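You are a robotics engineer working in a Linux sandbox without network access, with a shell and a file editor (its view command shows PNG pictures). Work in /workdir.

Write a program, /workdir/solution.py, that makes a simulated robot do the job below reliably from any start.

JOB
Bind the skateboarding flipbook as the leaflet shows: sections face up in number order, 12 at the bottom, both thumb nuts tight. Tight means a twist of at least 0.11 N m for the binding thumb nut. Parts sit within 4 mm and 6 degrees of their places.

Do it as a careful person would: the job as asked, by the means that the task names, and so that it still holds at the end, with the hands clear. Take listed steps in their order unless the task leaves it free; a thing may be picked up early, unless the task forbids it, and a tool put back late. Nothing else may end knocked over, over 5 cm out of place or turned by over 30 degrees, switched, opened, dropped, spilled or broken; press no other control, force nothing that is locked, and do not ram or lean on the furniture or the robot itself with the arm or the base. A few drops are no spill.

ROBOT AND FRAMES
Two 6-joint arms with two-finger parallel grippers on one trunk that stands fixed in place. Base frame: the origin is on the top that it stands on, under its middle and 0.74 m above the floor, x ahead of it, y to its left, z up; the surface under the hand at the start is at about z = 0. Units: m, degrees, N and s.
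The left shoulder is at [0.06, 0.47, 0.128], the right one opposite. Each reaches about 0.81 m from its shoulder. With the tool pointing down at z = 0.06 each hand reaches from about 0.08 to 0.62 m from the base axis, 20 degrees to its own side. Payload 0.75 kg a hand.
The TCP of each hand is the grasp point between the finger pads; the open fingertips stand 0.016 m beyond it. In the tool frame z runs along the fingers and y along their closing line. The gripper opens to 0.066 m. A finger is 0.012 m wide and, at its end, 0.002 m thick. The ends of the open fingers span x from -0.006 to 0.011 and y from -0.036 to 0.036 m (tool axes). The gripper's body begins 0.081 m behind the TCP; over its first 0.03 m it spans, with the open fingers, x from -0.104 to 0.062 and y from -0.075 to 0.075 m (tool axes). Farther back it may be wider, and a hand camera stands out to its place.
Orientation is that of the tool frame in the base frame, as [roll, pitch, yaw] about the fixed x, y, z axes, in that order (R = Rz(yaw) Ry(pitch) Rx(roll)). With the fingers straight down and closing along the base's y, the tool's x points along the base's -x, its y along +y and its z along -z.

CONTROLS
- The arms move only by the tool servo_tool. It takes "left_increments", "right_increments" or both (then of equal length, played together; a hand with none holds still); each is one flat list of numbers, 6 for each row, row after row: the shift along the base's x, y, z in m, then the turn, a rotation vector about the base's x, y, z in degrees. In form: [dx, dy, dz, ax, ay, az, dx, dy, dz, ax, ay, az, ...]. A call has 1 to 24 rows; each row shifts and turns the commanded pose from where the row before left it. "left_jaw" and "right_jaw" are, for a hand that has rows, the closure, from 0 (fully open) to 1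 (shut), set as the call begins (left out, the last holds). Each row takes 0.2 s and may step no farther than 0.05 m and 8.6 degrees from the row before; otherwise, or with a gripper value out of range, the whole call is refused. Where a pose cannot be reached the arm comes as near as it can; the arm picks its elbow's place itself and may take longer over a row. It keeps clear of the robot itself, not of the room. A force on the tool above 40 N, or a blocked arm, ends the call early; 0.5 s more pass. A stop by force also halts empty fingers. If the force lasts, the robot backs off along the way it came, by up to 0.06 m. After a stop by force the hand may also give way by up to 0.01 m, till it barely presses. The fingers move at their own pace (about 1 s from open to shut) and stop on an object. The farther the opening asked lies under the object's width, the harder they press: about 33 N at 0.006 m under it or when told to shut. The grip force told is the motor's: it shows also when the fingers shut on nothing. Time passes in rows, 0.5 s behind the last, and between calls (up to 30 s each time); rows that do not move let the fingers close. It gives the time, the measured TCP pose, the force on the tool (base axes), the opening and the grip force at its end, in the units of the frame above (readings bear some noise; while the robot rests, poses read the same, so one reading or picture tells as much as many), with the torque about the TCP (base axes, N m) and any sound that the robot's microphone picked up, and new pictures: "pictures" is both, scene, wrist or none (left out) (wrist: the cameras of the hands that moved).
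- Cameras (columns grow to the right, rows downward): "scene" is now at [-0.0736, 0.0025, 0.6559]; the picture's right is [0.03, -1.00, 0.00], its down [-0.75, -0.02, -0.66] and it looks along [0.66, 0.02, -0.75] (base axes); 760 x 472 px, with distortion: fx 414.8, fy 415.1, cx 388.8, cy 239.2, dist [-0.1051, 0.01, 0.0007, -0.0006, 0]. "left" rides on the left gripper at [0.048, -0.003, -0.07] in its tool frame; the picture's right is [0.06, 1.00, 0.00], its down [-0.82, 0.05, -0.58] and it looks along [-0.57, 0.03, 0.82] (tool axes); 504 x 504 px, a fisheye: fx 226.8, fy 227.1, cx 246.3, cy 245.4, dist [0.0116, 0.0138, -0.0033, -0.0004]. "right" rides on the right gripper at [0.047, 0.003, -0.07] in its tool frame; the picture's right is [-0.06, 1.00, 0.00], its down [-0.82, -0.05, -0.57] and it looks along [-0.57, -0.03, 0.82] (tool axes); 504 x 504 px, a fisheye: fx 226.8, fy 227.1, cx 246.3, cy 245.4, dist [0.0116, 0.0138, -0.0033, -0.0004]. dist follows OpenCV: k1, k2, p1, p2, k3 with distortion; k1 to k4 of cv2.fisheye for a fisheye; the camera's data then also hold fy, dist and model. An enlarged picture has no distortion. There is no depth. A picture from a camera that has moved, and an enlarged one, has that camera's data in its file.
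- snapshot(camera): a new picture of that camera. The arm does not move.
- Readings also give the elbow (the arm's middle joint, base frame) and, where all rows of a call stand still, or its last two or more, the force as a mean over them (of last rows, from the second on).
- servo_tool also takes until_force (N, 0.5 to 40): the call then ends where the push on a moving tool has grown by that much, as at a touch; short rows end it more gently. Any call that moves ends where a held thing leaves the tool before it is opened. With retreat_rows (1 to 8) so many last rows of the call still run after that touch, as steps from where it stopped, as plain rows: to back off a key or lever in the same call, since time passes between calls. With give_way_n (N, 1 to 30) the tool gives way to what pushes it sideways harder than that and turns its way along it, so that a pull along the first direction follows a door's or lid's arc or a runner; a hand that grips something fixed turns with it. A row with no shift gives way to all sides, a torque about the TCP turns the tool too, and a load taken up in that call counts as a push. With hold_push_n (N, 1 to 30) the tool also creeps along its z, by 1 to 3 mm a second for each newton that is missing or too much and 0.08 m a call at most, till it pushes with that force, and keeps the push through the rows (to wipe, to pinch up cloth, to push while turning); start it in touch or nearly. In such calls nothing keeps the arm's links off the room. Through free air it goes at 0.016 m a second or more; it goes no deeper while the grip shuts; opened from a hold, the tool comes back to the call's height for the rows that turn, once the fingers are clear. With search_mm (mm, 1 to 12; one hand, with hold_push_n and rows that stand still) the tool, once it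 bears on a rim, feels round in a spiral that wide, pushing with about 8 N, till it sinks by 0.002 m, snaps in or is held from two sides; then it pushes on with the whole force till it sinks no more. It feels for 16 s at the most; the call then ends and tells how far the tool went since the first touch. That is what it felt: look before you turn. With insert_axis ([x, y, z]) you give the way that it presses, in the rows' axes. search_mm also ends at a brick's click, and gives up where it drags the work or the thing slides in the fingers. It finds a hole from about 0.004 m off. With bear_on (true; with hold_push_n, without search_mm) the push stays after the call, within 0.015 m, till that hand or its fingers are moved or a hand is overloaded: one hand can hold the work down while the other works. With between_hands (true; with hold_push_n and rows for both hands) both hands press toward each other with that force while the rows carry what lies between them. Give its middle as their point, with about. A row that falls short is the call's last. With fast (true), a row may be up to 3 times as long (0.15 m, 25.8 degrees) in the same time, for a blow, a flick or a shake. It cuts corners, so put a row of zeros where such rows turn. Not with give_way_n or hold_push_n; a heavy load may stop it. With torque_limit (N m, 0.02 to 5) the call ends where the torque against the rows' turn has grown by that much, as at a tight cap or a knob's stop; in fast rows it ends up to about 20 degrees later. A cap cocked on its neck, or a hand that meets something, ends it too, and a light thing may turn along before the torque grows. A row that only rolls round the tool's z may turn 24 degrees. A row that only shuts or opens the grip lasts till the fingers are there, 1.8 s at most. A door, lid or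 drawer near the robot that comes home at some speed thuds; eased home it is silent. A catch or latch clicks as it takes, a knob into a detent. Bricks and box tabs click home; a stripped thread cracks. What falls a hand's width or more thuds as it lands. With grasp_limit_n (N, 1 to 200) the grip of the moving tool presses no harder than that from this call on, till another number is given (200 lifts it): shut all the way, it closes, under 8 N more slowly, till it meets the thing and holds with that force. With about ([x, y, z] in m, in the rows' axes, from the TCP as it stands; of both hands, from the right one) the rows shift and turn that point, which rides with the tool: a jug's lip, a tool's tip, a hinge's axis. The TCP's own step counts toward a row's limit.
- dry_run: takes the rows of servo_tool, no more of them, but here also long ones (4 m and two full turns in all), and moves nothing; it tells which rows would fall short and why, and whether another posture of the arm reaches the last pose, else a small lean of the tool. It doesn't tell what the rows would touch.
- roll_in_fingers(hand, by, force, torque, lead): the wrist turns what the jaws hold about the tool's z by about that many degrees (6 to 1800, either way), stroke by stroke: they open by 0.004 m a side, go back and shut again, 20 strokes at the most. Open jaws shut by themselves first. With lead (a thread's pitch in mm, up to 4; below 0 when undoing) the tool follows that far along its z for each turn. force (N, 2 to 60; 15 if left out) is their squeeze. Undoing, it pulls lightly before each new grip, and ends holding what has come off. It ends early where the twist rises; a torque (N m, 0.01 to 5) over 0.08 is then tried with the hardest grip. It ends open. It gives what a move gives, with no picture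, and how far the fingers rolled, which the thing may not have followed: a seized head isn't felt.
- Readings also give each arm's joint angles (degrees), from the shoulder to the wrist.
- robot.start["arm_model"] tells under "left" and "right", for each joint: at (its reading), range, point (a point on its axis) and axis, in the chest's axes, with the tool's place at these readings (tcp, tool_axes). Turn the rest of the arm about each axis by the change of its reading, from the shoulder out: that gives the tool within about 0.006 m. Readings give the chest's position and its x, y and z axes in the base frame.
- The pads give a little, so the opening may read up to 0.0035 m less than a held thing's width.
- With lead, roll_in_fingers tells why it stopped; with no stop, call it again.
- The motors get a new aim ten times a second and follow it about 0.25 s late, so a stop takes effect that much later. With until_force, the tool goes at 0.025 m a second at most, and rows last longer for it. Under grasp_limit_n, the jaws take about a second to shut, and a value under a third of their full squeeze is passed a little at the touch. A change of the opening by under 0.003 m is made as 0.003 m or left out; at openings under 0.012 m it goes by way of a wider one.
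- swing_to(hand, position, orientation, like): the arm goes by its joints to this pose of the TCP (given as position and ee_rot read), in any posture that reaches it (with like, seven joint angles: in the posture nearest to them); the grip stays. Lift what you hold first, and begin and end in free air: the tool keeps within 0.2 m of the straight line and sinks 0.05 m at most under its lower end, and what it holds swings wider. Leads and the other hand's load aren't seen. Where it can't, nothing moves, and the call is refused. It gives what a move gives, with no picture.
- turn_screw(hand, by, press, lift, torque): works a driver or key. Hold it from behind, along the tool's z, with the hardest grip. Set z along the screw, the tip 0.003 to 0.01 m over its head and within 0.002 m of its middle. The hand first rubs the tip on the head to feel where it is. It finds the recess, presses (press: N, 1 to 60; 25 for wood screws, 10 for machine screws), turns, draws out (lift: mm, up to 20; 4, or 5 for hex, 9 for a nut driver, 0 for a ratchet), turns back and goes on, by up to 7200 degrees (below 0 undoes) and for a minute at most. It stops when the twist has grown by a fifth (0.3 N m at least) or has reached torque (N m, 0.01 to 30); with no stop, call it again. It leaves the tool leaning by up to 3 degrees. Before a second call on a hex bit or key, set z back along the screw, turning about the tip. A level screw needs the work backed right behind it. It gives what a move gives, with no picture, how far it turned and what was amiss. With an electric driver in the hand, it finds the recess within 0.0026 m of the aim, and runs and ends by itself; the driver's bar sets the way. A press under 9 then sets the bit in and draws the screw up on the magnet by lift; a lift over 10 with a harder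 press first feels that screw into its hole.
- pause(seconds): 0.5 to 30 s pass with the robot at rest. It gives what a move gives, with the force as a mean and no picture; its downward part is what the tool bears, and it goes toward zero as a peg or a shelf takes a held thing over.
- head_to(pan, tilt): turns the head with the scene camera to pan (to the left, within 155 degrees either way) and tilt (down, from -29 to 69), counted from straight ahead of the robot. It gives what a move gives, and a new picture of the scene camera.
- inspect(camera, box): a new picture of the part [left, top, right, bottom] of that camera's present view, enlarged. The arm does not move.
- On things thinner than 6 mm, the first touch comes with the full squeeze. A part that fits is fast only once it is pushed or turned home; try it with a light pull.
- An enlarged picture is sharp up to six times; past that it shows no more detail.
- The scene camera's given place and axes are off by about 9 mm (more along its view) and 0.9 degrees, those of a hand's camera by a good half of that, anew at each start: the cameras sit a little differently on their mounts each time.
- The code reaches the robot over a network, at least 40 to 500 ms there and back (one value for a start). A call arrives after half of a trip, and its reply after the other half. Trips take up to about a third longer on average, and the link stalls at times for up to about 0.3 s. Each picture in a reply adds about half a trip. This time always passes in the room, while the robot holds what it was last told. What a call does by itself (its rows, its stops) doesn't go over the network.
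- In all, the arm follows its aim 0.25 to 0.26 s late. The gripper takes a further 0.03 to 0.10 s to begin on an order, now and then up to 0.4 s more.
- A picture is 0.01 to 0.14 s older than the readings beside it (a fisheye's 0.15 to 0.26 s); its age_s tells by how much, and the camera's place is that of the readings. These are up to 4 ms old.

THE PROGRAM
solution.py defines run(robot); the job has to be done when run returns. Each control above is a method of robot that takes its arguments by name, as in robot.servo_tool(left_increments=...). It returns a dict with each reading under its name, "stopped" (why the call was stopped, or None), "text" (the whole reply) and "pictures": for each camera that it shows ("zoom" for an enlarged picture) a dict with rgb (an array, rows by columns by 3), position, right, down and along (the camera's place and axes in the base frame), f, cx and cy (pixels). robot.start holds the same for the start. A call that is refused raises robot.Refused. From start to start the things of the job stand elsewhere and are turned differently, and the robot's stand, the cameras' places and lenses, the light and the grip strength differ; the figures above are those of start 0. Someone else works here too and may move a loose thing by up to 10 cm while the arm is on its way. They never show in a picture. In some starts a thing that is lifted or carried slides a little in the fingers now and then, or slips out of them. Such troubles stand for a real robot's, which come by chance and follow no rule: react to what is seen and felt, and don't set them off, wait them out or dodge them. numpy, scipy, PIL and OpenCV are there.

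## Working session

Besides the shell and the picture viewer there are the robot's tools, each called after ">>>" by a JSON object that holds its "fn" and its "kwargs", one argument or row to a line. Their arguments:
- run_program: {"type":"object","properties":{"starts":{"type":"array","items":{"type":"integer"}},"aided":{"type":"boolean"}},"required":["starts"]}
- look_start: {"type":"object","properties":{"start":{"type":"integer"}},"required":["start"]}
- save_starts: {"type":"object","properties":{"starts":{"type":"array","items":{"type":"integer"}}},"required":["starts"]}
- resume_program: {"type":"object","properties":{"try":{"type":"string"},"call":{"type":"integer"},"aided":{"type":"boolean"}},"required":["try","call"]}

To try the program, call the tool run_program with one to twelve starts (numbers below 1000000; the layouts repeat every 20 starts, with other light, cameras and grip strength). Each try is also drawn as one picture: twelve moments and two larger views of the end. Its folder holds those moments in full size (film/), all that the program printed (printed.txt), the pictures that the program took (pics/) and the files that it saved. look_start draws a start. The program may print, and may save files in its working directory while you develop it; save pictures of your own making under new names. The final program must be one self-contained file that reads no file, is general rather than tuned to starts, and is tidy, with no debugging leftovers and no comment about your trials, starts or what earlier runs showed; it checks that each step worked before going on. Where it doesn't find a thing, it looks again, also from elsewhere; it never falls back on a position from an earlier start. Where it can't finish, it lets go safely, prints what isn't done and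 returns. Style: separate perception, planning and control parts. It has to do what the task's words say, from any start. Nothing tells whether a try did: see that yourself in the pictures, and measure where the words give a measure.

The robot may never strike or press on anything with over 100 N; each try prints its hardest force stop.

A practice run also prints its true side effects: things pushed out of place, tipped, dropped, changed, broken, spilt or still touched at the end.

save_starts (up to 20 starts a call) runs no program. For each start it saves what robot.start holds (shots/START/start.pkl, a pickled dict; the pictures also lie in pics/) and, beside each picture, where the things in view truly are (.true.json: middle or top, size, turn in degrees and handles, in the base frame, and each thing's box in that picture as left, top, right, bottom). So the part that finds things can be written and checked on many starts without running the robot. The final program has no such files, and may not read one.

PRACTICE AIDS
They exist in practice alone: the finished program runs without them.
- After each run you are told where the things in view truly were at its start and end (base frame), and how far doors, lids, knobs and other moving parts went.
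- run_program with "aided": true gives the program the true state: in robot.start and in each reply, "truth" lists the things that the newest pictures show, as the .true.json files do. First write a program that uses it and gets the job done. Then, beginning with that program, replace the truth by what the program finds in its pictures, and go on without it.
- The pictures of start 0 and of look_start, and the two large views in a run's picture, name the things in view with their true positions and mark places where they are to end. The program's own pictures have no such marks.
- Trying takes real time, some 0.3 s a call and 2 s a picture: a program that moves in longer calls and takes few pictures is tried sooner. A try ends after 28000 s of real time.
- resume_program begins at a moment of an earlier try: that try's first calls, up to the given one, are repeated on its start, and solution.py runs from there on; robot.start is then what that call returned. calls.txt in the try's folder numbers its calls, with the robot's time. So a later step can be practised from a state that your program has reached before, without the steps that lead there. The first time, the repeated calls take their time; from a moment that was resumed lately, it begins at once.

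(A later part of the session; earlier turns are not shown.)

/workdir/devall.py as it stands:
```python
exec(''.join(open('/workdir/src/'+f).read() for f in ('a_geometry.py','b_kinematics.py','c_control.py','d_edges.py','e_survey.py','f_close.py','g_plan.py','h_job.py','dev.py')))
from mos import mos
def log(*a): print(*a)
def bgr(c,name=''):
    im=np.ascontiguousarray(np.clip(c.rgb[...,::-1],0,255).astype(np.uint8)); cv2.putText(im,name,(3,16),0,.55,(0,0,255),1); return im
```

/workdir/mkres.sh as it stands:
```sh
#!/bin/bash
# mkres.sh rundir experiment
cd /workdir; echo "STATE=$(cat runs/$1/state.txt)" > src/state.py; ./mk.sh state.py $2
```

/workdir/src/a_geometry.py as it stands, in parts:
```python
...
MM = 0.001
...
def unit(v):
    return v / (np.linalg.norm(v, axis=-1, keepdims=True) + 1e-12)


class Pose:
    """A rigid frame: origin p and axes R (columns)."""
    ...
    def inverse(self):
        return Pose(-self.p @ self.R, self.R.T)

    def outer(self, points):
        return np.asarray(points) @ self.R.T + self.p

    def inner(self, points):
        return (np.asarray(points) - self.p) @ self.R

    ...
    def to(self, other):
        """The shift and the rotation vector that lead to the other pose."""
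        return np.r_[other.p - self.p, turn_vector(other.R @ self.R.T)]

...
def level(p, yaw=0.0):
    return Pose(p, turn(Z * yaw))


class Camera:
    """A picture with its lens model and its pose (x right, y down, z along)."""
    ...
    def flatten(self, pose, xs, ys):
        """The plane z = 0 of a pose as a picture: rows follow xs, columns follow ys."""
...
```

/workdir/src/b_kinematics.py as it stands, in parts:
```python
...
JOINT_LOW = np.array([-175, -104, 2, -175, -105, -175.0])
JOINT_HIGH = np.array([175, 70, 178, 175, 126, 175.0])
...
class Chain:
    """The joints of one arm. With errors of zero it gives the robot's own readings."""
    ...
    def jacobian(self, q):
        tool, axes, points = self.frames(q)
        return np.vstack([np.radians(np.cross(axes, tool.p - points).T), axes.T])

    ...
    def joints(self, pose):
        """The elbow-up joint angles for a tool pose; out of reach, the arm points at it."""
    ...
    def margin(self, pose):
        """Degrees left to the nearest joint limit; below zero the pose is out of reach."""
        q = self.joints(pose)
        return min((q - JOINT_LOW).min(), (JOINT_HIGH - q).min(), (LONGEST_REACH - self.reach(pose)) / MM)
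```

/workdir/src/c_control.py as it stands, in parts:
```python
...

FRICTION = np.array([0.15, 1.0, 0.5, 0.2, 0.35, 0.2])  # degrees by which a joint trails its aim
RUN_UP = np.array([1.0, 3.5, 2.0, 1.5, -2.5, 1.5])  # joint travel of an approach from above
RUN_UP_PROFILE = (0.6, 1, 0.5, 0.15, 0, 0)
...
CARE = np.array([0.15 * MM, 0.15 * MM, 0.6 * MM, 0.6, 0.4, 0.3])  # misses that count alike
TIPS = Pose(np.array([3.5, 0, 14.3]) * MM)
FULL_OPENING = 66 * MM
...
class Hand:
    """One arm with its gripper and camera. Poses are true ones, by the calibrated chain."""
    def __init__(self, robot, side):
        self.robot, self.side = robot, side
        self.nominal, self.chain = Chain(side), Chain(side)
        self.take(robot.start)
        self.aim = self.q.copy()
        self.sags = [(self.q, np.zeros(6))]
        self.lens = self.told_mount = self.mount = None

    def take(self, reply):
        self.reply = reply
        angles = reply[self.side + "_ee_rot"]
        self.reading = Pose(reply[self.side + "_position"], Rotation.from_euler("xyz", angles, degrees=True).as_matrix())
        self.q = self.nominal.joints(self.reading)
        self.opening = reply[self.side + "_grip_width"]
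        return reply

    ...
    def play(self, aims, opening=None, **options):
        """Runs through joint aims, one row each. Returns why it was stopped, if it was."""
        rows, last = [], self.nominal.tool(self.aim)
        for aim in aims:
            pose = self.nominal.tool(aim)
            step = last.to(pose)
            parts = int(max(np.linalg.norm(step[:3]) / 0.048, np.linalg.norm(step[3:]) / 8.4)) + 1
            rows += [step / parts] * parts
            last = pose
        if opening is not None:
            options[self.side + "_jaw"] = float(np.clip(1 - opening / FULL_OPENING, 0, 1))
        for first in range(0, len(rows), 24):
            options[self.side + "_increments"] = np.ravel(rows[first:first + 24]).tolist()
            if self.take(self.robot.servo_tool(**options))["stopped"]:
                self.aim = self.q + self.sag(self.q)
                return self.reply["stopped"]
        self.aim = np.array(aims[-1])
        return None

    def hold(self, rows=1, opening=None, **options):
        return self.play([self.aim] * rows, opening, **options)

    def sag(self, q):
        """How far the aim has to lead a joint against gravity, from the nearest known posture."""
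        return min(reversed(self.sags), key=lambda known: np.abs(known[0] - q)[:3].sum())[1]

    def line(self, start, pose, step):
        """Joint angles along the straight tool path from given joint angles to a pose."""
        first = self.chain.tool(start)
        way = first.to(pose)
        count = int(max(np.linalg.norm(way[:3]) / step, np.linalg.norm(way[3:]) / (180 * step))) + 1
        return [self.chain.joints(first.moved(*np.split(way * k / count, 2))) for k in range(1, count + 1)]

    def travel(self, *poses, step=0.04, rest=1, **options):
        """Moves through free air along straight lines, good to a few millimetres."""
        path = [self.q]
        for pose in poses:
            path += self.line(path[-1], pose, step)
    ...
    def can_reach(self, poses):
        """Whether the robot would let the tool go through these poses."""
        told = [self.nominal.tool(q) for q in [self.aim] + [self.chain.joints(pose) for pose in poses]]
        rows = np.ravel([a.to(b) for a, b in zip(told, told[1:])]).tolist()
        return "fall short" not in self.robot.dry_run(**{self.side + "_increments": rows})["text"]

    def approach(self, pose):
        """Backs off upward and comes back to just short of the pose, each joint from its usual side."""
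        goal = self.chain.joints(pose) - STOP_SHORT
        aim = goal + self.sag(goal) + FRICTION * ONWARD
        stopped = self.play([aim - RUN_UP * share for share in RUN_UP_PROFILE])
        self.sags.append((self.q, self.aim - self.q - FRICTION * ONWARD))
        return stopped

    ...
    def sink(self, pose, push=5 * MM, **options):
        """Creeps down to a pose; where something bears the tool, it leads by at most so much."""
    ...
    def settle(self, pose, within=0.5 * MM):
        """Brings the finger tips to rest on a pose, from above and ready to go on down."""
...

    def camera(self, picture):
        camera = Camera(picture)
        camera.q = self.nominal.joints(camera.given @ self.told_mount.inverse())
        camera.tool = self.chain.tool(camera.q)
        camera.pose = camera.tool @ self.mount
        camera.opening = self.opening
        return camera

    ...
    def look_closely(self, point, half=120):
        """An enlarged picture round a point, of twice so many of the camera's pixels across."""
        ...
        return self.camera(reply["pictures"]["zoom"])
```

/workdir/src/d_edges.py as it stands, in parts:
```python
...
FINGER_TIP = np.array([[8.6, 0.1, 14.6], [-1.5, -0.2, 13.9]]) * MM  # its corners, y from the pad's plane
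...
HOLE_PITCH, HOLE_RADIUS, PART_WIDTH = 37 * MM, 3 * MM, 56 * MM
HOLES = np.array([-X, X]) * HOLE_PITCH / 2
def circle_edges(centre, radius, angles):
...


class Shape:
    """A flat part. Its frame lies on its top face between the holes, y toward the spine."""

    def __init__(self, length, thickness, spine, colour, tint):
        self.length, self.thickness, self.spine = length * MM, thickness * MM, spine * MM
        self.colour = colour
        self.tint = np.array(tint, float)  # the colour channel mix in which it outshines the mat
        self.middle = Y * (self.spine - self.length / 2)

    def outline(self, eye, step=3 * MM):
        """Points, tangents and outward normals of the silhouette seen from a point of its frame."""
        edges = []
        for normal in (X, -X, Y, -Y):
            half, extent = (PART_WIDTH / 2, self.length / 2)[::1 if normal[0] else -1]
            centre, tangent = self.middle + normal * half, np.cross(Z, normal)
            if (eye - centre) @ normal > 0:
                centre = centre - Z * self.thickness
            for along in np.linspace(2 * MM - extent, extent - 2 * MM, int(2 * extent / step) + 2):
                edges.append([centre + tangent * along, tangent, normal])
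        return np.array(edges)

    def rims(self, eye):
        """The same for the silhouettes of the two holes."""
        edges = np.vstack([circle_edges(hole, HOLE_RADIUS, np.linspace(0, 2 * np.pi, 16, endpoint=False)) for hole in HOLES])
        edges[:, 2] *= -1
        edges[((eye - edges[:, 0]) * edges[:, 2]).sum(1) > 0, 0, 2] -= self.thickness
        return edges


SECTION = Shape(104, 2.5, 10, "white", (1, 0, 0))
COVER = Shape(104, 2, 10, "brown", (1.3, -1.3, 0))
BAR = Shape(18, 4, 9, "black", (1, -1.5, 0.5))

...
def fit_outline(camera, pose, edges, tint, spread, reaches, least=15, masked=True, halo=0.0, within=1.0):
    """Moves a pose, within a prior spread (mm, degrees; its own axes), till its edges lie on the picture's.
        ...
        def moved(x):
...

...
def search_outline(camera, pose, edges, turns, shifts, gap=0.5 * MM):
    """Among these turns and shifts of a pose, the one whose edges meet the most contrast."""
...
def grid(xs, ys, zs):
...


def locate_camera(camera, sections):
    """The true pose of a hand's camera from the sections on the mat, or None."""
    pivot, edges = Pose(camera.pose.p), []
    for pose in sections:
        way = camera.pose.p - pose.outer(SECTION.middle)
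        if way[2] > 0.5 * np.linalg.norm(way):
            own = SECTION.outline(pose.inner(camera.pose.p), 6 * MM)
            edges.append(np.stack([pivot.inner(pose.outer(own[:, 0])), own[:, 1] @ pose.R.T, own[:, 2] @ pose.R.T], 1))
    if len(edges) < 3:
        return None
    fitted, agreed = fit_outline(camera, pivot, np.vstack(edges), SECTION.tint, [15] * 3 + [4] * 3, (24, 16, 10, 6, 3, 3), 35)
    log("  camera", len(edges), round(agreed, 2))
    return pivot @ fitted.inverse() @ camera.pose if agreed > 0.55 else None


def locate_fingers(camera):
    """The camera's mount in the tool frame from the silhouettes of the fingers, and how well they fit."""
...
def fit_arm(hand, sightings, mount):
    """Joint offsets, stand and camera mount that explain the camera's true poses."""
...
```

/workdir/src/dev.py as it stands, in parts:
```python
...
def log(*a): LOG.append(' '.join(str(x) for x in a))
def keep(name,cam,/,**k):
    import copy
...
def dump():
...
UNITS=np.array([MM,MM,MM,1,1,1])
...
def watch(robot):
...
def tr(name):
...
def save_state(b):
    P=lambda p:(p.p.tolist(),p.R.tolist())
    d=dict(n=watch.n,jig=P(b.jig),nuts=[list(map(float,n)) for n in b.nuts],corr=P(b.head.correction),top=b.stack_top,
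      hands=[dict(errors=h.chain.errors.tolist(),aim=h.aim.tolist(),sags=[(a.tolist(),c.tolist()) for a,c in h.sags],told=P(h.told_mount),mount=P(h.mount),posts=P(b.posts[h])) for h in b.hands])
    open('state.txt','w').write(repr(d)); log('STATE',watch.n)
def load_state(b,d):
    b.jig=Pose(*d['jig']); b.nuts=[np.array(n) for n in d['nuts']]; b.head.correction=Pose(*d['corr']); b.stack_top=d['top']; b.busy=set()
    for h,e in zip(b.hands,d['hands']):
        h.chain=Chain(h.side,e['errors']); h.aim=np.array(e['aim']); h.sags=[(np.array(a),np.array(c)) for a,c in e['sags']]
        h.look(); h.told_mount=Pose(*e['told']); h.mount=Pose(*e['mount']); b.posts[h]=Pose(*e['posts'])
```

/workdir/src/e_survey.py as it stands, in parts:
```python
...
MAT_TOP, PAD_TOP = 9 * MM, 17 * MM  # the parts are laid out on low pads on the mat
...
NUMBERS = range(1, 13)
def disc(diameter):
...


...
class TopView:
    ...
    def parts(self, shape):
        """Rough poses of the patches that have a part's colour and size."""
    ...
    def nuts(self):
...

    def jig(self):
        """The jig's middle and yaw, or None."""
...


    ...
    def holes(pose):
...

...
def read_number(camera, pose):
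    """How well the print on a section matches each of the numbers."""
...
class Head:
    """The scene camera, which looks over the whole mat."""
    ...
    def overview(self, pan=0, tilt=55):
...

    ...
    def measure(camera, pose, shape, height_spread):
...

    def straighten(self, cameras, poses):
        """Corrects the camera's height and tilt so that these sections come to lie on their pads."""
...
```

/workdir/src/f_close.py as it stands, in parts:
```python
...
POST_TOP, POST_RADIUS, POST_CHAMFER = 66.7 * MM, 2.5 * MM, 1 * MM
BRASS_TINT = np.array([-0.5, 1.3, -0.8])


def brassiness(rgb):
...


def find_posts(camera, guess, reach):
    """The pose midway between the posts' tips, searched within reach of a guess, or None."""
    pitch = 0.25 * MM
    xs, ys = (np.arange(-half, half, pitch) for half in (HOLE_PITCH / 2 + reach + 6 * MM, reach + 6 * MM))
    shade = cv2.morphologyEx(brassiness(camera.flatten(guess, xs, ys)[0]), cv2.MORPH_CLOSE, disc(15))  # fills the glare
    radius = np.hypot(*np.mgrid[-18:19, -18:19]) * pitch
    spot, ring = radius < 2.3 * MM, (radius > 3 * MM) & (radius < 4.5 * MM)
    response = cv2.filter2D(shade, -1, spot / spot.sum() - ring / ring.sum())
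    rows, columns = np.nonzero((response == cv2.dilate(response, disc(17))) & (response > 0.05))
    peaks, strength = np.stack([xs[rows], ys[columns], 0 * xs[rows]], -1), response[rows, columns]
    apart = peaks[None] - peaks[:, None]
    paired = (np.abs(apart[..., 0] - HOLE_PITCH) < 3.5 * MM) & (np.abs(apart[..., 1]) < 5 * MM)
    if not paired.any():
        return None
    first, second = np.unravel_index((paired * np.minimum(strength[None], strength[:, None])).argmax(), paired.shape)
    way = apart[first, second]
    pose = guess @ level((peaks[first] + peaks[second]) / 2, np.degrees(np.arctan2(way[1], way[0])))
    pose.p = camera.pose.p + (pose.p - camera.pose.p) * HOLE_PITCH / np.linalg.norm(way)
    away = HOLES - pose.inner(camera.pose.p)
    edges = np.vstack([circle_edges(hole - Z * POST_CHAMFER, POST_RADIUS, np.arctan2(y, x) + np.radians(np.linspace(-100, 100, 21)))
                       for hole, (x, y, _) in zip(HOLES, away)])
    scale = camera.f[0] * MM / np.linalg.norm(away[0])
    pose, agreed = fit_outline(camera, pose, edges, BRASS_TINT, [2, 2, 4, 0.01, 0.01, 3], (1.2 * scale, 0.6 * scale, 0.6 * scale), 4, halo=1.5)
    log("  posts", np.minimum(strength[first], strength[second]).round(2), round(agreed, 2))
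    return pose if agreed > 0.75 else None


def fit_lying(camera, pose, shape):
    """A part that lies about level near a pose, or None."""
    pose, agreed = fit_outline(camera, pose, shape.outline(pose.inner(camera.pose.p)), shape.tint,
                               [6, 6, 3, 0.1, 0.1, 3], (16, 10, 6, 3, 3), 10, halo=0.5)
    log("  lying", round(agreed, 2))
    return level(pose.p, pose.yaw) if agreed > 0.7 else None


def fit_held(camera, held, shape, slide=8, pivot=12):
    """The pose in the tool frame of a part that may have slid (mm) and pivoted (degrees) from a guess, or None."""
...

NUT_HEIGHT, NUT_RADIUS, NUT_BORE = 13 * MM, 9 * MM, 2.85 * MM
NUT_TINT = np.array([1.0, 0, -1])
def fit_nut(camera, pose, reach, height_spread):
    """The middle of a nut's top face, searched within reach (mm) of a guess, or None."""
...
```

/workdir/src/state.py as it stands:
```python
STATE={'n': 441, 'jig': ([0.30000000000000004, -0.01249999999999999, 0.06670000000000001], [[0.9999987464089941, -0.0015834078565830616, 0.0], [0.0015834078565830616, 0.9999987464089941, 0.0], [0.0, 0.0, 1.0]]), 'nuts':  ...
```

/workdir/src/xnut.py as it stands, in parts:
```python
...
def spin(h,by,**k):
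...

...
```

View /workdir/pics/a.png

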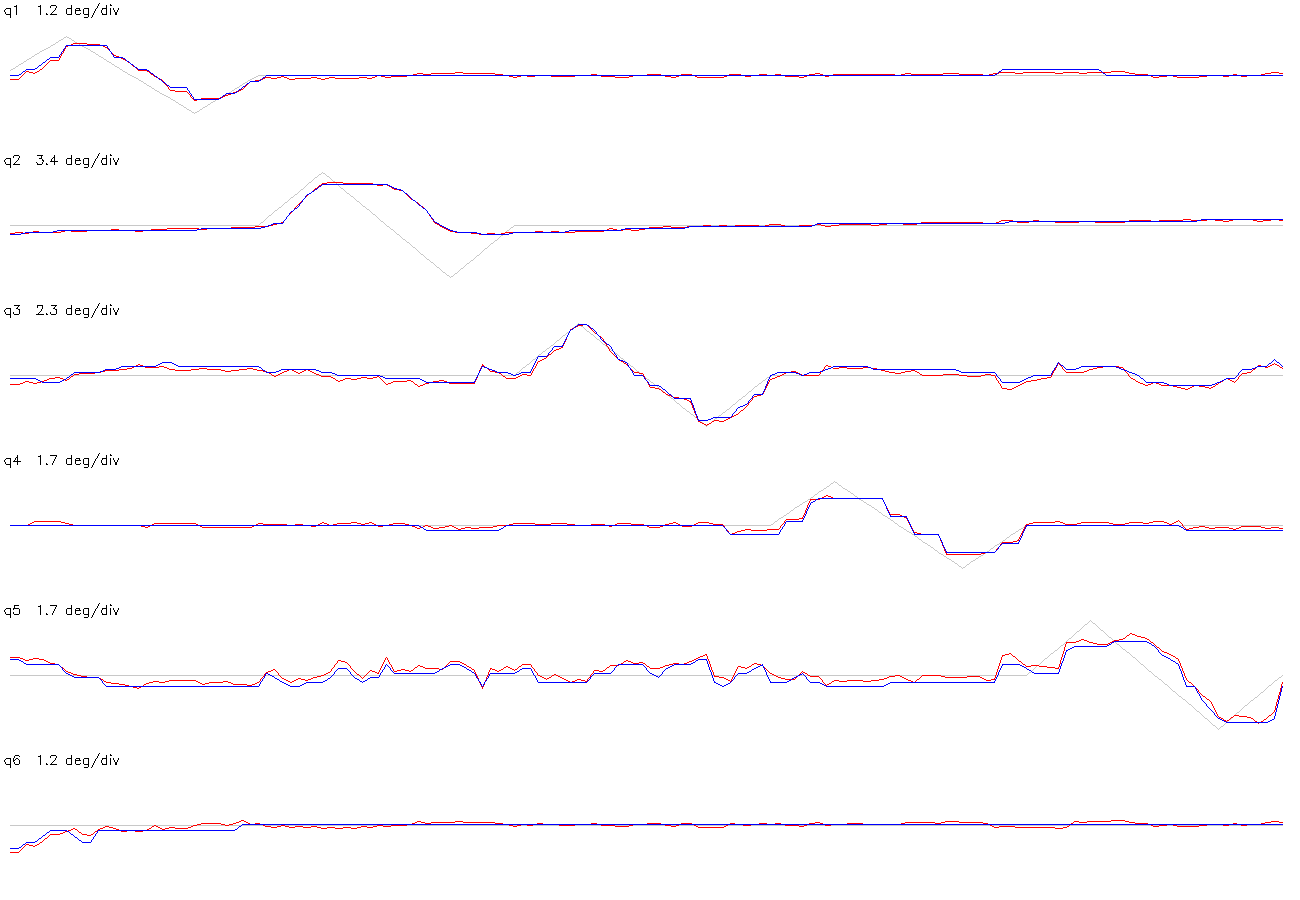

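```bash
cd /workdir; mkdir -p old && cp -r src old/src1; python3 - <<'E'
def sub(f,a,b,n=1):
    s=open(f).read(); assert s.count(a)>=1,(f,a); open(f,'w').write(s.replace(a,b) if n==0 else s.replace(a,b,n))
f='src/c_control.py'
sub(f,"FRICTION = np.array([0.15, 1.0, 0.5, 0.2, 0.35, 0.2])  # degrees by which a joint trails its aim\n",
"FRICTION = np.array([0.15, 1.0, 0.3, 0.2, 0.3, 0.2])  # degrees by which a joint trails its aim\nSAG = np.array([0, -0.7, -0.65, 0, 0.2, 0])  # degrees by which the aim has to lead against gravity\n")
sub(f,"""        self.aim = self.q.copy()
        self.sags = [(self.q, np.zeros(6))]
""","""        self.aim, self.aim_known = self.q + SAG, False
        self.sags = [(self.q, SAG)]
""")
sub(f,"""            if self.take(self.robot.servo_tool(**options))["stopped"]:
                self.aim = self.q + self.sag(self.q)
                return self.reply["stopped"]
        self.aim = np.array(aims[-1])
        return None
""","""            if self.take(self.robot.servo_tool(**options))["stopped"]:
                break
        self.aim = np.array(aims[-1])
        if self.reply["stopped"] or np.abs(self.aim - self.q).max() > 7:
            log("HALT", self.side, self.aim - self.q, [l for l in self.reply["text"].split("\\n") if "short" in l or "stop" in l])
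            self.aim, self.aim_known = self.q + self.sag(self.q), False
            return True
        return False

    def regain_aim(self):
        \"\"\"Sets the robot's commanded pose outright, where it isn't known. Only for free air.\"\"\"
        if self.aim_known:
            return
        aim = np.clip(self.q + self.sag(self.q), JOINT_LOW + 1, JOINT_HIGH - 1)
        told = self.nominal.tool(aim)
        angles = Rotation.from_matrix(told.R).as_euler("xyz", degrees=True)
        try:
            self.take(self.robot.swing_to(hand=self.side, position=told.p.tolist(), orientation=angles.tolist(),
                                          like=np.insert(aim, 2, 0).tolist()))
            self.aim, self.aim_known = aim, not self.reply["stopped"]
        except self.robot.Refused as error:
            log("REFUSED", error)
""")
sub(f,"Returns why it was stopped, if it was.","Returns whether it was stopped on the way.")
sub(f,"""        count = int(max(np.linalg.norm(way[:3]) / step, np.linalg.norm(way[3:]) / (180 * step))) + 1
        return [self.chain.joints(first.moved(*np.split(way * k / count, 2))) for k in range(1, count + 1)]
""","""        spin = self.chain.joints(pose)[5] - start[5]
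        count = int(max(np.linalg.norm(way[:3]), np.linalg.norm(way[3:]) / 180, abs(spin) / 180) / step) + 1
        return [np.r_[self.chain.joints(first.moved(*np.split(way * share, 2)))[:5], start[5] + spin * share]
                for share in np.arange(1, count + 1) / count]
""")
sub(f,"""    def camera(self, picture):
        camera = Camera(picture)
        camera.q""","""    def spin(self, degrees):
        \"\"\"Turns the last joint alone, clockwise as seen from behind the tool.\"\"\"
        count = int(abs(degrees) / 8.3) + 1
        return self.play([self.aim + SPIN * self.chain.sign * degrees * k / count for k in range(1, count + 1)])

    @property
    def twist(self):
        \"\"\"The torque read against such a turn.\"\"\"
        return -self.reading.R[:, 2] @ self.reply[self.side + "_ft_torque"]

    def camera(self, picture):
        camera = Camera(picture)
        camera.q""")
sub(f,"TIPS = Pose(","SHOULDER, SPIN = np.eye(6)[[1, 5]]\nTIPS = Pose(")
open(f,'a').write('''PRESS = np.array([0, 0.7, 0.4, 0, 0, 0])  # joint leads that bear straight down with some newtons
STROKE = 240
NUT_OPENING = 28 * MM
TIGHT_TWIST, AIMED_TWIST, SEATED_TWIST = 0.11, 0.145, 0.06  # beyond the twist of free running


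class NutDriver:
    """Turns a nut down its post, stroke by stroke, with an upright hand that bears on it."""

    def __init__(self, hand):
        self.hand, self.free_twists, self.twist, self.seated = hand, [], 0.0, False
        self.base = self.lead = None

    def arrive(self):
        """Notes the aim with which the hand has sunk round the nut, and eases the shoulder."""
        hand = self.hand
        self.base, self.lead = hand.aim.copy(), np.clip((hand.aim - hand.q - hand.sag(hand.q))[1], 0.5, 1.3)
        self.bear(-1)

    def bear(self, share, **options):
        """From easy (-1) over ready to follow down (0) to pressing (1)."""
        hand = self.hand
        aim = np.r_[self.base[:5], hand.aim[5]]
        aim[1] = hand.q[1] + hand.sag(hand.q)[1] + self.lead
        return hand.play([aim + share * (PRESS if share > 0 else 0.8 * self.lead * SHOULDER)] * 2, **options)

    def turn(self):
        """Turns the gripped nut for one stroke or till it is tight. Returns the tool's places on the way."""
        hand, turned, twists, places = self.hand, 0, [], []
        while turned < STROKE:
            step = 5 if self.seated else 20
            if hand.spin(step):
                break
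            turned += step
            places.append(hand.pose.p)
            idle = np.median(self.free_twists) if len(self.free_twists) > 4 else 0.04
            twists.append(hand.twist - idle)
            if not self.seated:
                self.free_twists.append(hand.twist)
                self.seated, twists = twists[-1] > SEATED_TWIST, []
            elif len(twists) > 2:
                now = np.mean(twists[-3:])
                self.twist, self.seated = max(self.twist, now), now > 0.6 * SEATED_TWIST
                if now > AIMED_TWIST or len(twists) > 16:
                    break
        log("  turned", turned, np.round(twists, 2), np.round(self.free_twists[-12:], 2))
        return places

    def stroke(self, centre):
        """Grips, turns, lets go and winds back; the wrist is trimmed toward the post's axis."""
        hand, start = self.hand, self.hand.aim[5]
        hand.hold(2, opening=0, grasp_limit_n=200)
        gripped = abs(hand.opening - 2 * NUT_RADIUS + 2 * MM) < 3 * MM
        places = self.turn() if gripped and not self.bear(1) else []
        if hand.aim_known:
            self.bear(0)
        hand.hold(2, opening=NUT_OPENING)
        if not (places and hand.aim_known):
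            return False
        miss = (centre - np.mean(places, 0))[:2]
        log("  miss", miss / MM, np.ptp(places, axis=0) / MM, hand.reply[hand.side + "_contact_force"])
        self.base[3:5] += 0.6 * np.linalg.solve(hand.chain.jacobian(hand.q)[:2, 3:5], miss)
        return not (self.bear(-1) or self.twist > AIMED_TWIST or hand.spin((start - hand.aim[5]) * hand.chain.sign))


''')

f='src/f_close.py'
s=open(f).read()
a=s.index("def find_posts"); b=s.index("def fit_lying")
s=s[:a]+'''def brass_spots(camera, plane, half):
    """Places and strengths of the patches that look like a post's tip, in a part of a level plane."""
    pitch = 0.25 * MM
    xs, ys = (np.arange(-h - 6 * MM, h + 6 * MM, pitch) for h in half)
    shade = cv2.morphologyEx(brassiness(camera.flatten(plane, xs, ys)[0]), cv2.MORPH_CLOSE, disc(15))  # fills the glare
    radius = np.hypot(*np.mgrid[-18:19, -18:19]) * pitch
    spot, ring = radius < 2.3 * MM, (radius > 3 * MM) & (radius < 4.5 * MM)
    response = cv2.filter2D(shade, -1, spot / spot.sum() - ring / ring.sum())
    rows, columns = np.nonzero((response == cv2.dilate(response, disc(17))) & (response > 0.05))
    return np.stack([xs[rows], ys[columns], 0 * xs[rows]], -1), response[rows, columns]


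def fit_tips(camera, pose, places, spread):
    """A pose fitted by the far rims of the post tips at these places in it, or None."""
    away = places - pose.inner(camera.pose.p)
    edges = np.vstack([circle_edges(place - Z * POST_CHAMFER, POST_RADIUS, arc(way, -100, 100, 21)) for place, way in zip(places, away)])
    scale = camera.f[0] * MM / np.linalg.norm(away[0])
    pose, agreed = fit_outline(camera, pose, edges, BRASS_TINT, spread, (1.2 * scale, 0.6 * scale, 0.6 * scale), 4, halo=1.5)
    log("  tips", round(agreed, 2))
    return pose if agreed > 0.75 else None


def find_posts(camera, guess, reach):
    """The pose midway between the posts' tips, searched within reach of a guess, or None."""
    peaks, strength = brass_spots(camera, guess, (HOLE_PITCH / 2 + reach, reach))
    apart = peaks[None] - peaks[:, None]
    paired = (np.abs(apart[..., 0] - HOLE_PITCH) < 3.5 * MM) & (np.abs(apart[..., 1]) < 5 * MM)
    if not paired.any():
        return None
    first, second = np.unravel_index((paired * np.minimum(strength[None], strength[:, None])).argmax(), paired.shape)
    way = apart[first, second]
    pose = guess @ level((peaks[first] + peaks[second]) / 2, np.degrees(np.arctan2(way[1], way[0])))
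    pose.p = camera.pose.p + (pose.p - camera.pose.p) * HOLE_PITCH / np.linalg.norm(way)
    return fit_tips(camera, pose, HOLES, [2, 2, 4, 0.01, 0.01, 3])


def find_post(camera, guess, reach):
    """The tip of one post, at the height of a guess and within reach of it, or None."""
    peaks, strength = brass_spots(camera, level(guess), (reach, reach))
    strength = strength * (np.linalg.norm(peaks, axis=1) < reach)
    if not strength.any():
        return None
    pose = fit_tips(camera, level(guess + peaks[strength.argmax()]), np.zeros((1, 3)), [2, 2] + [0.01] * 4)
    return None if pose is None else pose.p


'''+s[b:s.index("NUT_HEIGHT, NUT_RADIUS")]+'''def fit_nut(camera, guess, reach, rise, tilt):
    """A nut's pose, at the middle of its top face, or None. It may be so far (mm, degrees) off a guess."""
    eye = guess.inner(camera.pose.p)
    pose = guess @ level(0 * Z, np.degrees(np.arctan2(eye[1], eye[0])))
    edges = np.vstack([circle_edges(0 * Z, NUT_FACE, arc(X, 95, 265, 24)),
                       circle_edges(0 * Z, NUT_BORE, arc(X, 0, 345, 24)) * [[1], [1], [-1]],
                       circle_edges(-Z * NUT_KNURL, NUT_RADIUS, arc(X, -45, 45, 10))])
    across = np.arange(-reach, reach + 0.1, 0.6)
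    pose = search_outline(camera, pose, edges, grid(0, around(tilt, 5), 0), grid(across, across, around(rise, 1.5)) * MM)
    scale = camera.f[0] * MM / np.linalg.norm(pose.p - camera.pose.p)
    spread = [1, 1, min(rise, 1.5), min(tilt, 1), min(tilt, 3), 0.01]
    pose, agreed = fit_outline(camera, pose, edges, None, spread, (0.8 * scale, 0.5 * scale, 0.5 * scale), 5, False, within=0.25 * scale)
    log("  nut", round(agreed, 2), pose.p / MM, pose.R[:2, 2] * 57, camera.tool.inner(pose.p) / MM)
    return pose if agreed > 0.65 else None


'''
s=s.replace("BRASS_TINT = np.array([-0.5, 1.3, -0.8])\n","BRASS_TINT = np.array([-0.5, 1.3, -0.8])\nNUT_HEIGHT, NUT_KNURL, NUT_RADIUS, NUT_FACE, NUT_BORE = np.array([13, 10.4, 9, 8.38, 2.87]) * MM\n")
open(f,'w').write(s)
sub('src/d_edges.py',"class Shape:",'''def arc(way, first, last, count):
    """Angles in radians, between so many degrees from a direction."""
    return np.arctan2(way[1], way[0]) + np.radians(np.linspace(first, last, count))


class Shape:''')
sub('src/d_edges.py',"def locate_camera",'''def around(reach, step):
    return np.arange(-(reach // step), reach // step + 1) * step


def locate_camera''')
E
cat > src/g_plan.py <<'E'
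# ---------------------------------------------------------------- planning

LEAN = 20  # degrees by which the fingers point away from their own shoulder
FINGER_END = np.array([[11, 0, 16], [-6, 0, 16]]) * MM  # its corners in the tool frame
NUT_GRIP = 7 * MM  # of an upright tool over a nut's top
CARRY_HEIGHT = 100 * MM
JIG_FLOOR, JIG_RIM = 25 * MM, 31 * MM
CALIBRATION_VIEWS = (  # ahead of and outward from the mat's middle, height, lean, yaw
    (0, 0.3, 0.09, 20, 0), (0, 0.25, 0.14, 20, 0), (0.09, 0.19, 0.11, 25, 0), (-0.09, 0.25, 0.13, 10, -60),
    (-0.09, 0.2, 0.1, 0, 0), (-0.07, 0.1, 0.13, 0, 0), (-0.07, 0.1, 0.13, 20, 0))


def attitude(hand, lean, yaw=0.0):
    """Fingers down and closing along x, with the camera on the side away from the shoulder."""
    s = hand.chain.sign
    return turn(Z * yaw) @ turn(X * s * lean) @ np.array([[0, s, 0], [s, 0, 0], [0, 0, -1.0]])


def parking_pose(hand):
    return Pose([0.28, -0.36 * hand.chain.sign, 0.22], attitude(hand, 10))


def calibration_poses(hand, middle):
    out = -hand.chain.sign
    return [Pose([middle[0] + ahead, middle[1] + out * aside, z], attitude(hand, lean, yaw * out))
            for ahead, aside, z, lean, yaw in CALIBRATION_VIEWS]


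def finger_height(tool):
    return tool.outer(FINGER_END)[:, 2].min()


def at_height(tool, height):
    return tool.moved(Z * (height - finger_height(tool)))


def aloft(tool):
    return at_height(tool, max(finger_height(tool), CARRY_HEIGHT))


def grip_pose(hand, part, lean=LEAN, depth=6 * MM):
    """The tool pose that takes a flat part by its long edges, in line with its holes.

    The middle of the fingers' ends lies so deep under the part's top."""
    axes = attitude(hand, lean)
    return part @ Pose(-Z * depth - axes @ (FINGER_END.mean(0) + X * MM), axes)


def reach_to_spare(hand, poses):
    return min(hand.chain.margin(pose) for pose in poses + [aloft(pose) for pose in poses])


def part_grips(hands, part, posts):
    """Hands and leans that reach both a part and the posts, best first."""
    merits = {}
    for hand in hands:
        for lean in range(-20, 31, 10):
            spare = reach_to_spare(hand, [grip_pose(hand, pose, lean) for pose in (part, posts)])
            if spare > -3:
                merits[hand, lean] = min(spare, 8) - 0.1 * abs(lean - LEAN) - 5 * np.linalg.norm(part.p - hand.chain.shoulder)
    return sorted(merits, key=merits.get, reverse=True)


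def nut_grip_pose(top, axes):
    return Pose(top - Z * 4.5 * MM - axes[:, 2] * (NUT_GRIP + 4.5 * MM), axes)


def footprint(pose, shape, border):
    """Points that cover a part's place and a border round it."""
    half = np.array([PART_WIDTH, shape.length]) / 2 + border
    return pose.outer(shape.middle + grid(*[np.linspace(-h, h, int(h / (2 * MM))) for h in half], 0))


def nut_grips(hands, nut, post, obstacles):
    """Hands and tool axes that take a nut to a post with room for the fingers, best first."""
    choices = []
    for hand in hands:
        for lean in (0, 10, 20, 30):
            for yaw in range(-165, 181, 15):
                axes = attitude(hand, lean, yaw)
                spare = reach_to_spare(hand, [nut_grip_pose(top, axes) for top in (nut, post + Z * (NUT_HEIGHT + 10 * MM))])
                fingers = nut + np.outer([-30, -18, 18, 30], axes[:, 1]) * MM
                room = np.linalg.norm((fingers[:, None] - obstacles)[..., :2], axis=-1).min() / MM
                if spare > -3:
                    choices.append((min(spare, 15) + 2 * min(room, 20) - 0.4 * lean - 0.02 * abs(yaw), hand, axes))
    return [choice[1:] for choice in sorted(choices, key=lambda choice: -choice[0])]


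def driving_pose(hand, top):
    """The upright tool pose round a nut, wound back for a stroke."""
    q = hand.chain.joints(nut_grip_pose(top, attitude(hand, 0)))
    q[5] = -hand.chain.sign * STROKE / 2
    return hand.chain.tool(q)


E
cat > src/h_job.py <<'E'
# ---------------------------------------------------------------- the job

class Unfinished(Exception):
    pass


class Part:
    def __init__(self, name, shape, number=None):
        self.name, self.shape, self.number, self.pose = name, shape, number, None


class Binder:
    def __init__(self, robot):
        self.head = Head(robot)
        self.hands = [Hand(robot, "left"), Hand(robot, "right")]
        self.parts = [Part(f"section {n}", SECTION, n) for n in reversed(NUMBERS)]
        self.parts += [Part("front cover", COVER), Part("spine bar", BAR)]
        self.stack_top = JIG_FLOOR
        self.busy = set(self.hands)
        self.posts = {}  # as each hand sees them

    def rise(self, hand):
        """Goes up to carrying height, slowly at first."""
        if finger_height(hand.pose) < CARRY_HEIGHT - 20 * MM:
            hand.travel(hand.pose.moved(Z * 15 * MM), step=6 * MM, rest=0)
        if finger_height(hand.pose) < CARRY_HEIGHT - 5 * MM:
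            hand.travel(aloft(hand.pose), rest=0)
        hand.regain_aim()

    def park(self, but=None):
        for hand in self.hands:
            if hand in self.busy and hand is not but:
                self.rise(hand)
                hand.travel(parking_pose(hand))
        self.busy = {but}

    def hover(self, hand, pose, **options):
        """Takes a hand across at carrying height and down to a pose."""
        self.park(but=hand)
        self.rise(hand)
        hand.travel(aloft(pose), pose, rest=2, **options)

    def survey(self):
        self.park()
        head = self.head
        rough = head.overview().parts(SECTION)
        cameras = [head.look_closely(pose.outer(SECTION.middle)) for pose in rough]
        view = head.straighten(cameras, rough)
        better = view.parts(SECTION)
        poses = [head.measure(c, min(better, key=lambda q: np.linalg.norm(q.p - p.p)), SECTION, 0.01)[0] for c, p in zip(cameras, rough)]
        scores = np.array([read_number(c, p) for c, p in zip(cameras, poses)])
        for found, number in zip(*linear_sum_assignment(-scores)):
            self.parts[11 - number].pose = poses[found]
        for part in self.parts[12:]:
            pose = view.parts(part.shape)[0]
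            pose.p[2] = PAD_TOP + part.shape.thickness
            part.pose = head.measure(head.look_closely(pose.outer(part.shape.middle)), pose, part.shape, 0.01)[0]
        self.nuts = view.nuts()
        self.jig = level([*view.jig().outer(-SECTION.middle)[:2], POST_TOP], np.median([p.yaw for p in poses]))
        self.pads = np.vstack([footprint(part.pose, part.shape, -5 * MM) for part in self.parts])

    def calibrate(self, hand):
        sections = [part.pose for part in self.parts if part.shape is SECTION]
        sightings, mounts = [], []
        self.park(but=hand)
        for pose in calibration_poses(hand, np.mean([p.outer(SECTION.middle) for p in sections], 0)):
            hand.travel(pose, rest=2)
            camera = hand.look()
            mount, agreed = locate_fingers(camera)
            if agreed > 0.8:
                mounts.append(hand.told_mount.to(mount))
            place = locate_camera(camera, sections)
            if place is not None:
                sightings.append((camera.q, place))
        hand.chain, hand.mount = fit_arm(hand, sightings, hand.told_mount.moved(*np.split(np.median(mounts, 0), 2)))
        hand.travel(grip_pose(hand, self.jig.moved([0, -0.02, 0.025])), rest=2)
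        self.posts[hand] = find_posts(hand.look_closely(self.jig.p), self.jig, 20 * MM)
        log("posts", hand.side, self.jig.to(self.posts[hand]) / UNITS)

    def choose(self, choices, poses_of):
        """The first choice (a hand first) whose poses the robot lets that hand go through."""
        for choice in choices:
            self.park(but=choice[0])
            if choice[0].can_reach(poses_of(*choice)):
                return choice
            log("CANNOT", choice[0].side, choice[1])
        raise Unfinished("a thing lies out of reach")

    def pick(self, hand, part, lean):
        """Takes a part up. Returns its pose in the tool frame, or None."""
        self.hover(hand, grip_pose(hand, part.pose, lean).moved(Z * 35 * MM), opening=FULL_OPENING)
        for look in range(2):
            camera = hand.look()
            pose = fit_lying(camera, part.pose, part.shape)
            if pose is None:
                keep("absent", camera, part=part.pose, name=part.name)
                return None
            log("card", part.pose.to(pose) / UNITS)
            part.pose, grip = pose, grip_pose(hand, pose, lean, part.shape.grip_depth)
            clear = at_height(grip, pose.p[2] + 4 * MM)
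            if np.linalg.norm(hand.miss(clear)[:3]) > 3 * MM:
                hand.settle(clear, 1.2 * MM)
        gap = hand.sink(grip)
        log("down", hand.miss(grip) / UNITS)
        if gap > 2.5 * MM:
            return None
        hand.hold(6, opening=0, grasp_limit_n=15)
        held = hand.pose.inverse() @ pose
        if abs(hand.opening - PART_WIDTH) < 3 * MM and not hand.travel(aloft(grip), rest=2):
            camera = hand.look()
            keep("lifted", camera, held=held, name=part.name)
            return fit_held(camera, held, part.shape, 12, 36)
        return None

    def thread(self, hand, part, held):
        """Lowers a held part over the posts and lets it go. Returns whether it came so far."""
        shape = part.shape

        def tool_for(clearance, aside=0.0):
            return self.posts[hand] @ Pose([0, aside, shape.thickness + clearance]) @ held.inverse()

        def down_to(clearance):
            tool = tool_for(clearance)
            return at_height(tool, max(finger_height(tool), self.stack_top - 1.5 * MM))

        def look():
            camera = hand.look_closely((hand.pose @ held).p)
            keep("look", camera, held=held, name=part.name, posts=self.posts[hand])
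            return camera, fit_held(camera, held, shape)

        self.hover(hand, tool_for(20 * MM, -22 * MM))
        for attempt in range(6):
            hand.approach(tool_for(5 * MM, -22 * MM))
            camera, held = look()
            if held is None:
                return False
            posts = find_posts(camera, self.posts[hand], 5 * MM)
            if posts is not None and abs(posts.p[2] - self.posts[hand].p[2]) < 3 * MM:
                log("posts", self.posts[hand].to(posts) / UNITS, posts.p / MM)
                self.posts[hand] = level(posts.p + Z * 0.6 * (self.posts[hand].p - posts.p), posts.yaw)
            hand.travel(tool_for(14 * MM), rest=0)
            ok = hand.settle(tool_for(3 * MM))
            log("over", ok, hand.miss(tool_for(3 * MM)) / UNITS)
            for depth in (4.5 * MM, 7 * MM):
                hand.sink(down_to(-depth))
                log("on", hand.miss(tool_for(-depth)) / UNITS, hand.reply[hand.side + "_contact_force"])
                camera, held = look()
                if held is None:
                    return False
                sunk = self.posts[hand].p[2] + shape.thickness - (camera.tool @ held).outer(HOLES)[:, 2]
                log("sunk", sunk / MM, tr(part.name))
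                if sunk.mean() > 1.6 * MM and sunk.min() > 0.8 * MM:
                    hand.sink(at_height(hand.pose, min(finger_height(hand.pose), max(JIG_RIM - 2 * MM, self.stack_top))), 0)
                    hand.hold(4, opening=FULL_OPENING)
                    return True
                if sunk.max() < 0.4 * MM:
                    break
            log("RETRY")
            hand.travel(hand.pose.moved(Z * 20 * MM), step=6 * MM)
            hand.travel(tool_for(20 * MM, -22 * MM), rest=0)
        return False

    def stack(self, part):
        def poses_of(hand, lean):
            grip, release = (grip_pose(hand, pose, lean) for pose in (part.pose, self.jig))
            return [aloft(grip), grip.moved(-Z * 8 * MM), aloft(grip), aloft(release), at_height(release, JIG_FLOOR)]

        hand, lean = self.choose(part_grips(self.hands, part.pose, self.jig), poses_of)
        log("==", part.name, hand.side, lean, watch.n, watch.clock)
        watch.held = part.name
        held = self.pick(hand, part, lean)
        if held is None or not self.thread(hand, part, held):
            log("LOST", hand.opening, tr(part.name))
            keep("lost", hand.look())
            raise Unfinished(part.name)
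        self.stack_top += part.shape.thickness
        self.rise(hand)
        hand.hold()
        camera = hand.look()
        keep("done", camera, name=part.name, posts=self.posts[hand], top=self.stack_top)
        log("done", tr(part.name))

    def see_nut(self, hand, guess, reach=6, rise=4.5, tilt=10):
        camera = hand.look_closely(guess.p, 60)
        keep("nut", camera, guess=guess)
        return fit_nut(camera, guess, reach, rise, tilt)

    def pick_nut(self, hand, top, axes):
        """Takes a nut up. Returns its pose in the tool frame, or None."""
        self.hover(hand, nut_grip_pose(top, axes).moved(Z * 30 * MM), opening=NUT_OPENING + 4 * MM)
        for reach in (12, 3):
            nut = self.see_nut(hand, level(top), reach, 0.5, 0.3)
            if nut is None:
                return None
            top, grip = nut.p, nut_grip_pose(nut.p, axes)
            clear = at_height(grip, top[2] + 4 * MM)
            if np.linalg.norm(hand.miss(clear)[:3]) > 3 * MM:
                hand.settle(clear, 0.8 * MM)
        gap = hand.sink(grip)
        log("down", hand.miss(grip) / UNITS)
        if gap > 2.5 * MM:
            return None
        hand.hold(6, opening=0, grasp_limit_n=20)
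        held = hand.pose.inverse() @ nut
        if abs(hand.opening - 2 * NUT_RADIUS + 2 * MM) > 3 * MM or hand.travel(aloft(grip), rest=2):
            return None
        nut = self.see_nut(hand, hand.pose @ held)
        return None if nut is None else hand.pose.inverse() @ nut

    def start_nut(self, hand, held, hole):
        """Sets a held nut on a post, whose thread catches it. Returns whether it stands there."""
        post = self.posts[hand].outer(hole)

        def tool_for(clearance, aside=0.0):
            nut = hand.pose @ held
            tool = level(post + Z * (NUT_HEIGHT + clearance), nut.yaw) @ held.inverse()
            return tool.moved(aside * unit(tool.R[:, 0] * [1, 1, 0]))

        self.hover(hand, tool_for(22 * MM, -20 * MM))
        hand.approach(tool_for(8 * MM, -20 * MM))
        camera = hand.look_closely(post, 90)
        keep("post", camera, post=level(post))
        tip, nut = find_post(camera, post, 5 * MM), self.see_nut(hand, hand.pose @ held)
        if nut is None:
            return False
        log("post", tip is not None and (tip - post) / MM)
        post, held = post if tip is None else tip, hand.pose.inverse() @ nut
        hand.travel(tool_for(22 * MM), rest=0)
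        over = tool_for(8 * MM)
        ok = hand.settle(over)
        log("over", ok, hand.miss(over) / UNITS)
        hand.sink(over.moved(-Z * 7.5 * MM), 0)
        log("on", hand.miss(over.moved(-Z * 8 * MM)) / UNITS, watch.nuts)
        aim = hand.aim
        hand.play([aim + 0.6 * PRESS] * 4)
        log("pressed", hand.miss(over.moved(-Z * 8 * MM)) / UNITS, watch.nuts)
        hand.play([aim] * 2)
        hand.hold(2, opening=2 * NUT_RADIUS + 5 * MM)
        nut = self.see_nut(hand, level(post + Z * NUT_HEIGHT))
        log("stands", watch.nuts, tr("spine bar"))
        hand.hold(2, opening=NUT_OPENING)
        return nut is not None

    def tighten(self, hole):
        """Turns the nut on a post down till it is tight. Returns the twist that it reached."""
        def top_for(hand):
            return self.posts[hand].outer(hole) + Z * NUT_HEIGHT

        hand = max(self.hands, key=lambda hand: reach_to_spare(hand, [driving_pose(hand, top_for(hand))]))
        driver, top, tops, placed = NutDriver(hand), top_for(hand), [], False
        for _ in range(24):
            if not placed:
                self.hover(hand, driving_pose(hand, top).moved(Z * 25 * MM), opening=NUT_OPENING)
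            nut = self.see_nut(hand, level(top))
            if nut is None:
                break
            tops.append(nut.p)
            top = np.r_[np.median(tops, 0)[:2], nut.p[2]]
            grip = driving_pose(hand, top)
            miss = hand.miss(grip)
            if not placed or np.linalg.norm(miss[:2]) > 2.5 * MM or abs(miss[2]) > 2.5 * MM:
                if placed:
                    hand.travel(grip.moved(Z * 16 * MM), step=6 * MM, rest=0)
                hand.settle(grip.moved(Z * 14 * MM), 0.7 * MM)
                hand.sink(grip)
                driver.arrive()
                log("centred", hand.miss(grip) / UNITS, driver.lead)
            log("stroke", watch.n, hand.miss(grip)[:3] / MM, [n for n in watch.nuts if n[0][2] > .05], tr("spine bar"))
            placed = driver.stroke(top)
            if driver.twist > AIMED_TWIST:
                break
        return driver.twist

    def fasten(self, hole):
        watch.held = None
        top = np.r_[self.nuts.pop()[:2], MAT_TOP + NUT_HEIGHT]
        obstacles = np.vstack([self.pads, footprint(self.jig, SECTION, 9 * MM)] + [nut + grid(*[around(8, 8)] * 2, 0) * MM for nut in self.nuts])

        def poses_of(hand, axes):
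            grip, release = (nut_grip_pose(place, axes) for place in (top, self.jig.outer(hole) + Z * NUT_HEIGHT))
            return [aloft(grip), grip.moved(-Z * 8 * MM), aloft(grip), aloft(release), release]

        hand, axes = self.choose(nut_grips(self.hands, top, self.jig.outer(hole), obstacles), poses_of)
        log("== nut", hand.side, axes[:, 0], watch.n, watch.clock)
        held = self.pick_nut(hand, top, axes)
        if held is None or not self.start_nut(hand, held, hole):
            raise Unfinished("nut")
        log("TWIST", self.tighten(hole), watch.nuts, tr("spine bar"))


def run(robot):
    watch(robot)
    binder = Binder(robot)
    try:
        binder.survey()
        for hand in binder.hands:
            binder.calibrate(hand)
        for part in binder.parts:
            binder.stack(part)
        save_state(binder)
        for hole in HOLES:
            binder.fasten(hole)
        binder.park()
    except Unfinished as error:
        print("Not done:", error)
    finally:
        dump()
E
python3 - <<'E'
def sub(f,a,b):
    s=open(f).read(); assert a in s,(f,a); open(f,'w').write(s.replace(a,b))
f='/workdir/src/d_edges.py'
sub(f,"def __init__(self, length, thickness, spine, colour, tint):\n        self.length, self.thickness, self.spine = length * MM, thickness * MM, spine * MM",
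"def __init__(self, length, thickness, spine, grip_depth, colour, tint):\n        self.length, self.thickness, self.spine, self.grip_depth = np.array([length, thickness, spine, grip_depth]) * MM")
sub(f,'Shape(104, 2.5, 10, "white"','Shape(104, 2.5, 10, 6.5, "white"'); sub(f,'Shape(104, 2, 10, "brown"','Shape(104, 2, 10, 5.5, "brown"'); sub(f,'Shape(18, 4, 9, "black"','Shape(18, 4, 9, 5, "black"')
f='/workdir/src/dev.py'
sub(f,"top=b.stack_top,","top=b.stack_top,pads=b.pads[::7].round(4).tolist(),")
sub(f,"b.busy=set()\n","b.busy=set(b.hands); b.pads=np.array(d.get('pads',[[1.,1,0]]))\n")
sub(f,"h.aim=np.array(e['aim']); h.sags=[(np.array(a),np.array(c)) for a,c in e['sags']]","h.sags=[(np.array(a),np.array(c)) for a,c in e['sags']] if 'pads' in d else h.sags")
sub(f,"h.look(); h.told_mount","h.look(); h.told_mount")
E
cat > src/x14.py <<'E'
def run(robot):
    watch(robot); b=Binder(robot); load_state(b,STATE)
    try:
        for hole in HOLES: b.fasten(hole)
        b.park()
    finally: dump()
E
./mkres.sh 013_start0 x14.py; python3 - <<'E'
exec(open('/workdir/devall.py').read())
class H: pass
h=H(); h.chain=Chain('right')
for lean in (0,10,20,30,-10,-20):
    old=FINGER_TIP*[1,0,1]@attitude(h,lean).T
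    o=Pose([0,-old[:,1].mean(),-.0075-old[:,2].min()],attitude(h,lean)); n=grip_pose(h,Pose(),lean,.0065)
    print(lean,(n.p-o.p)/MM,finger_height(o)/MM,finger_height(n)/MM)
E
```

```text
0 [0.   0.05 2.4 ] -8.9 -6.499999999999999
10 [ 0.   -0.25  2.2 ] -10.349513080826824 -8.149657687835838
20 [ 0.   -0.55  1.26] -11.012445148615917 -9.749191361593853
30 [ 0.   -0.83  0.32] -11.56865334794732 -11.25
-10 [0.   0.35 1.49] -9.295486480617724 -7.802361332501978
-20 [0.   0.65 0.57] -9.636418013081876 -9.065151074942515
```

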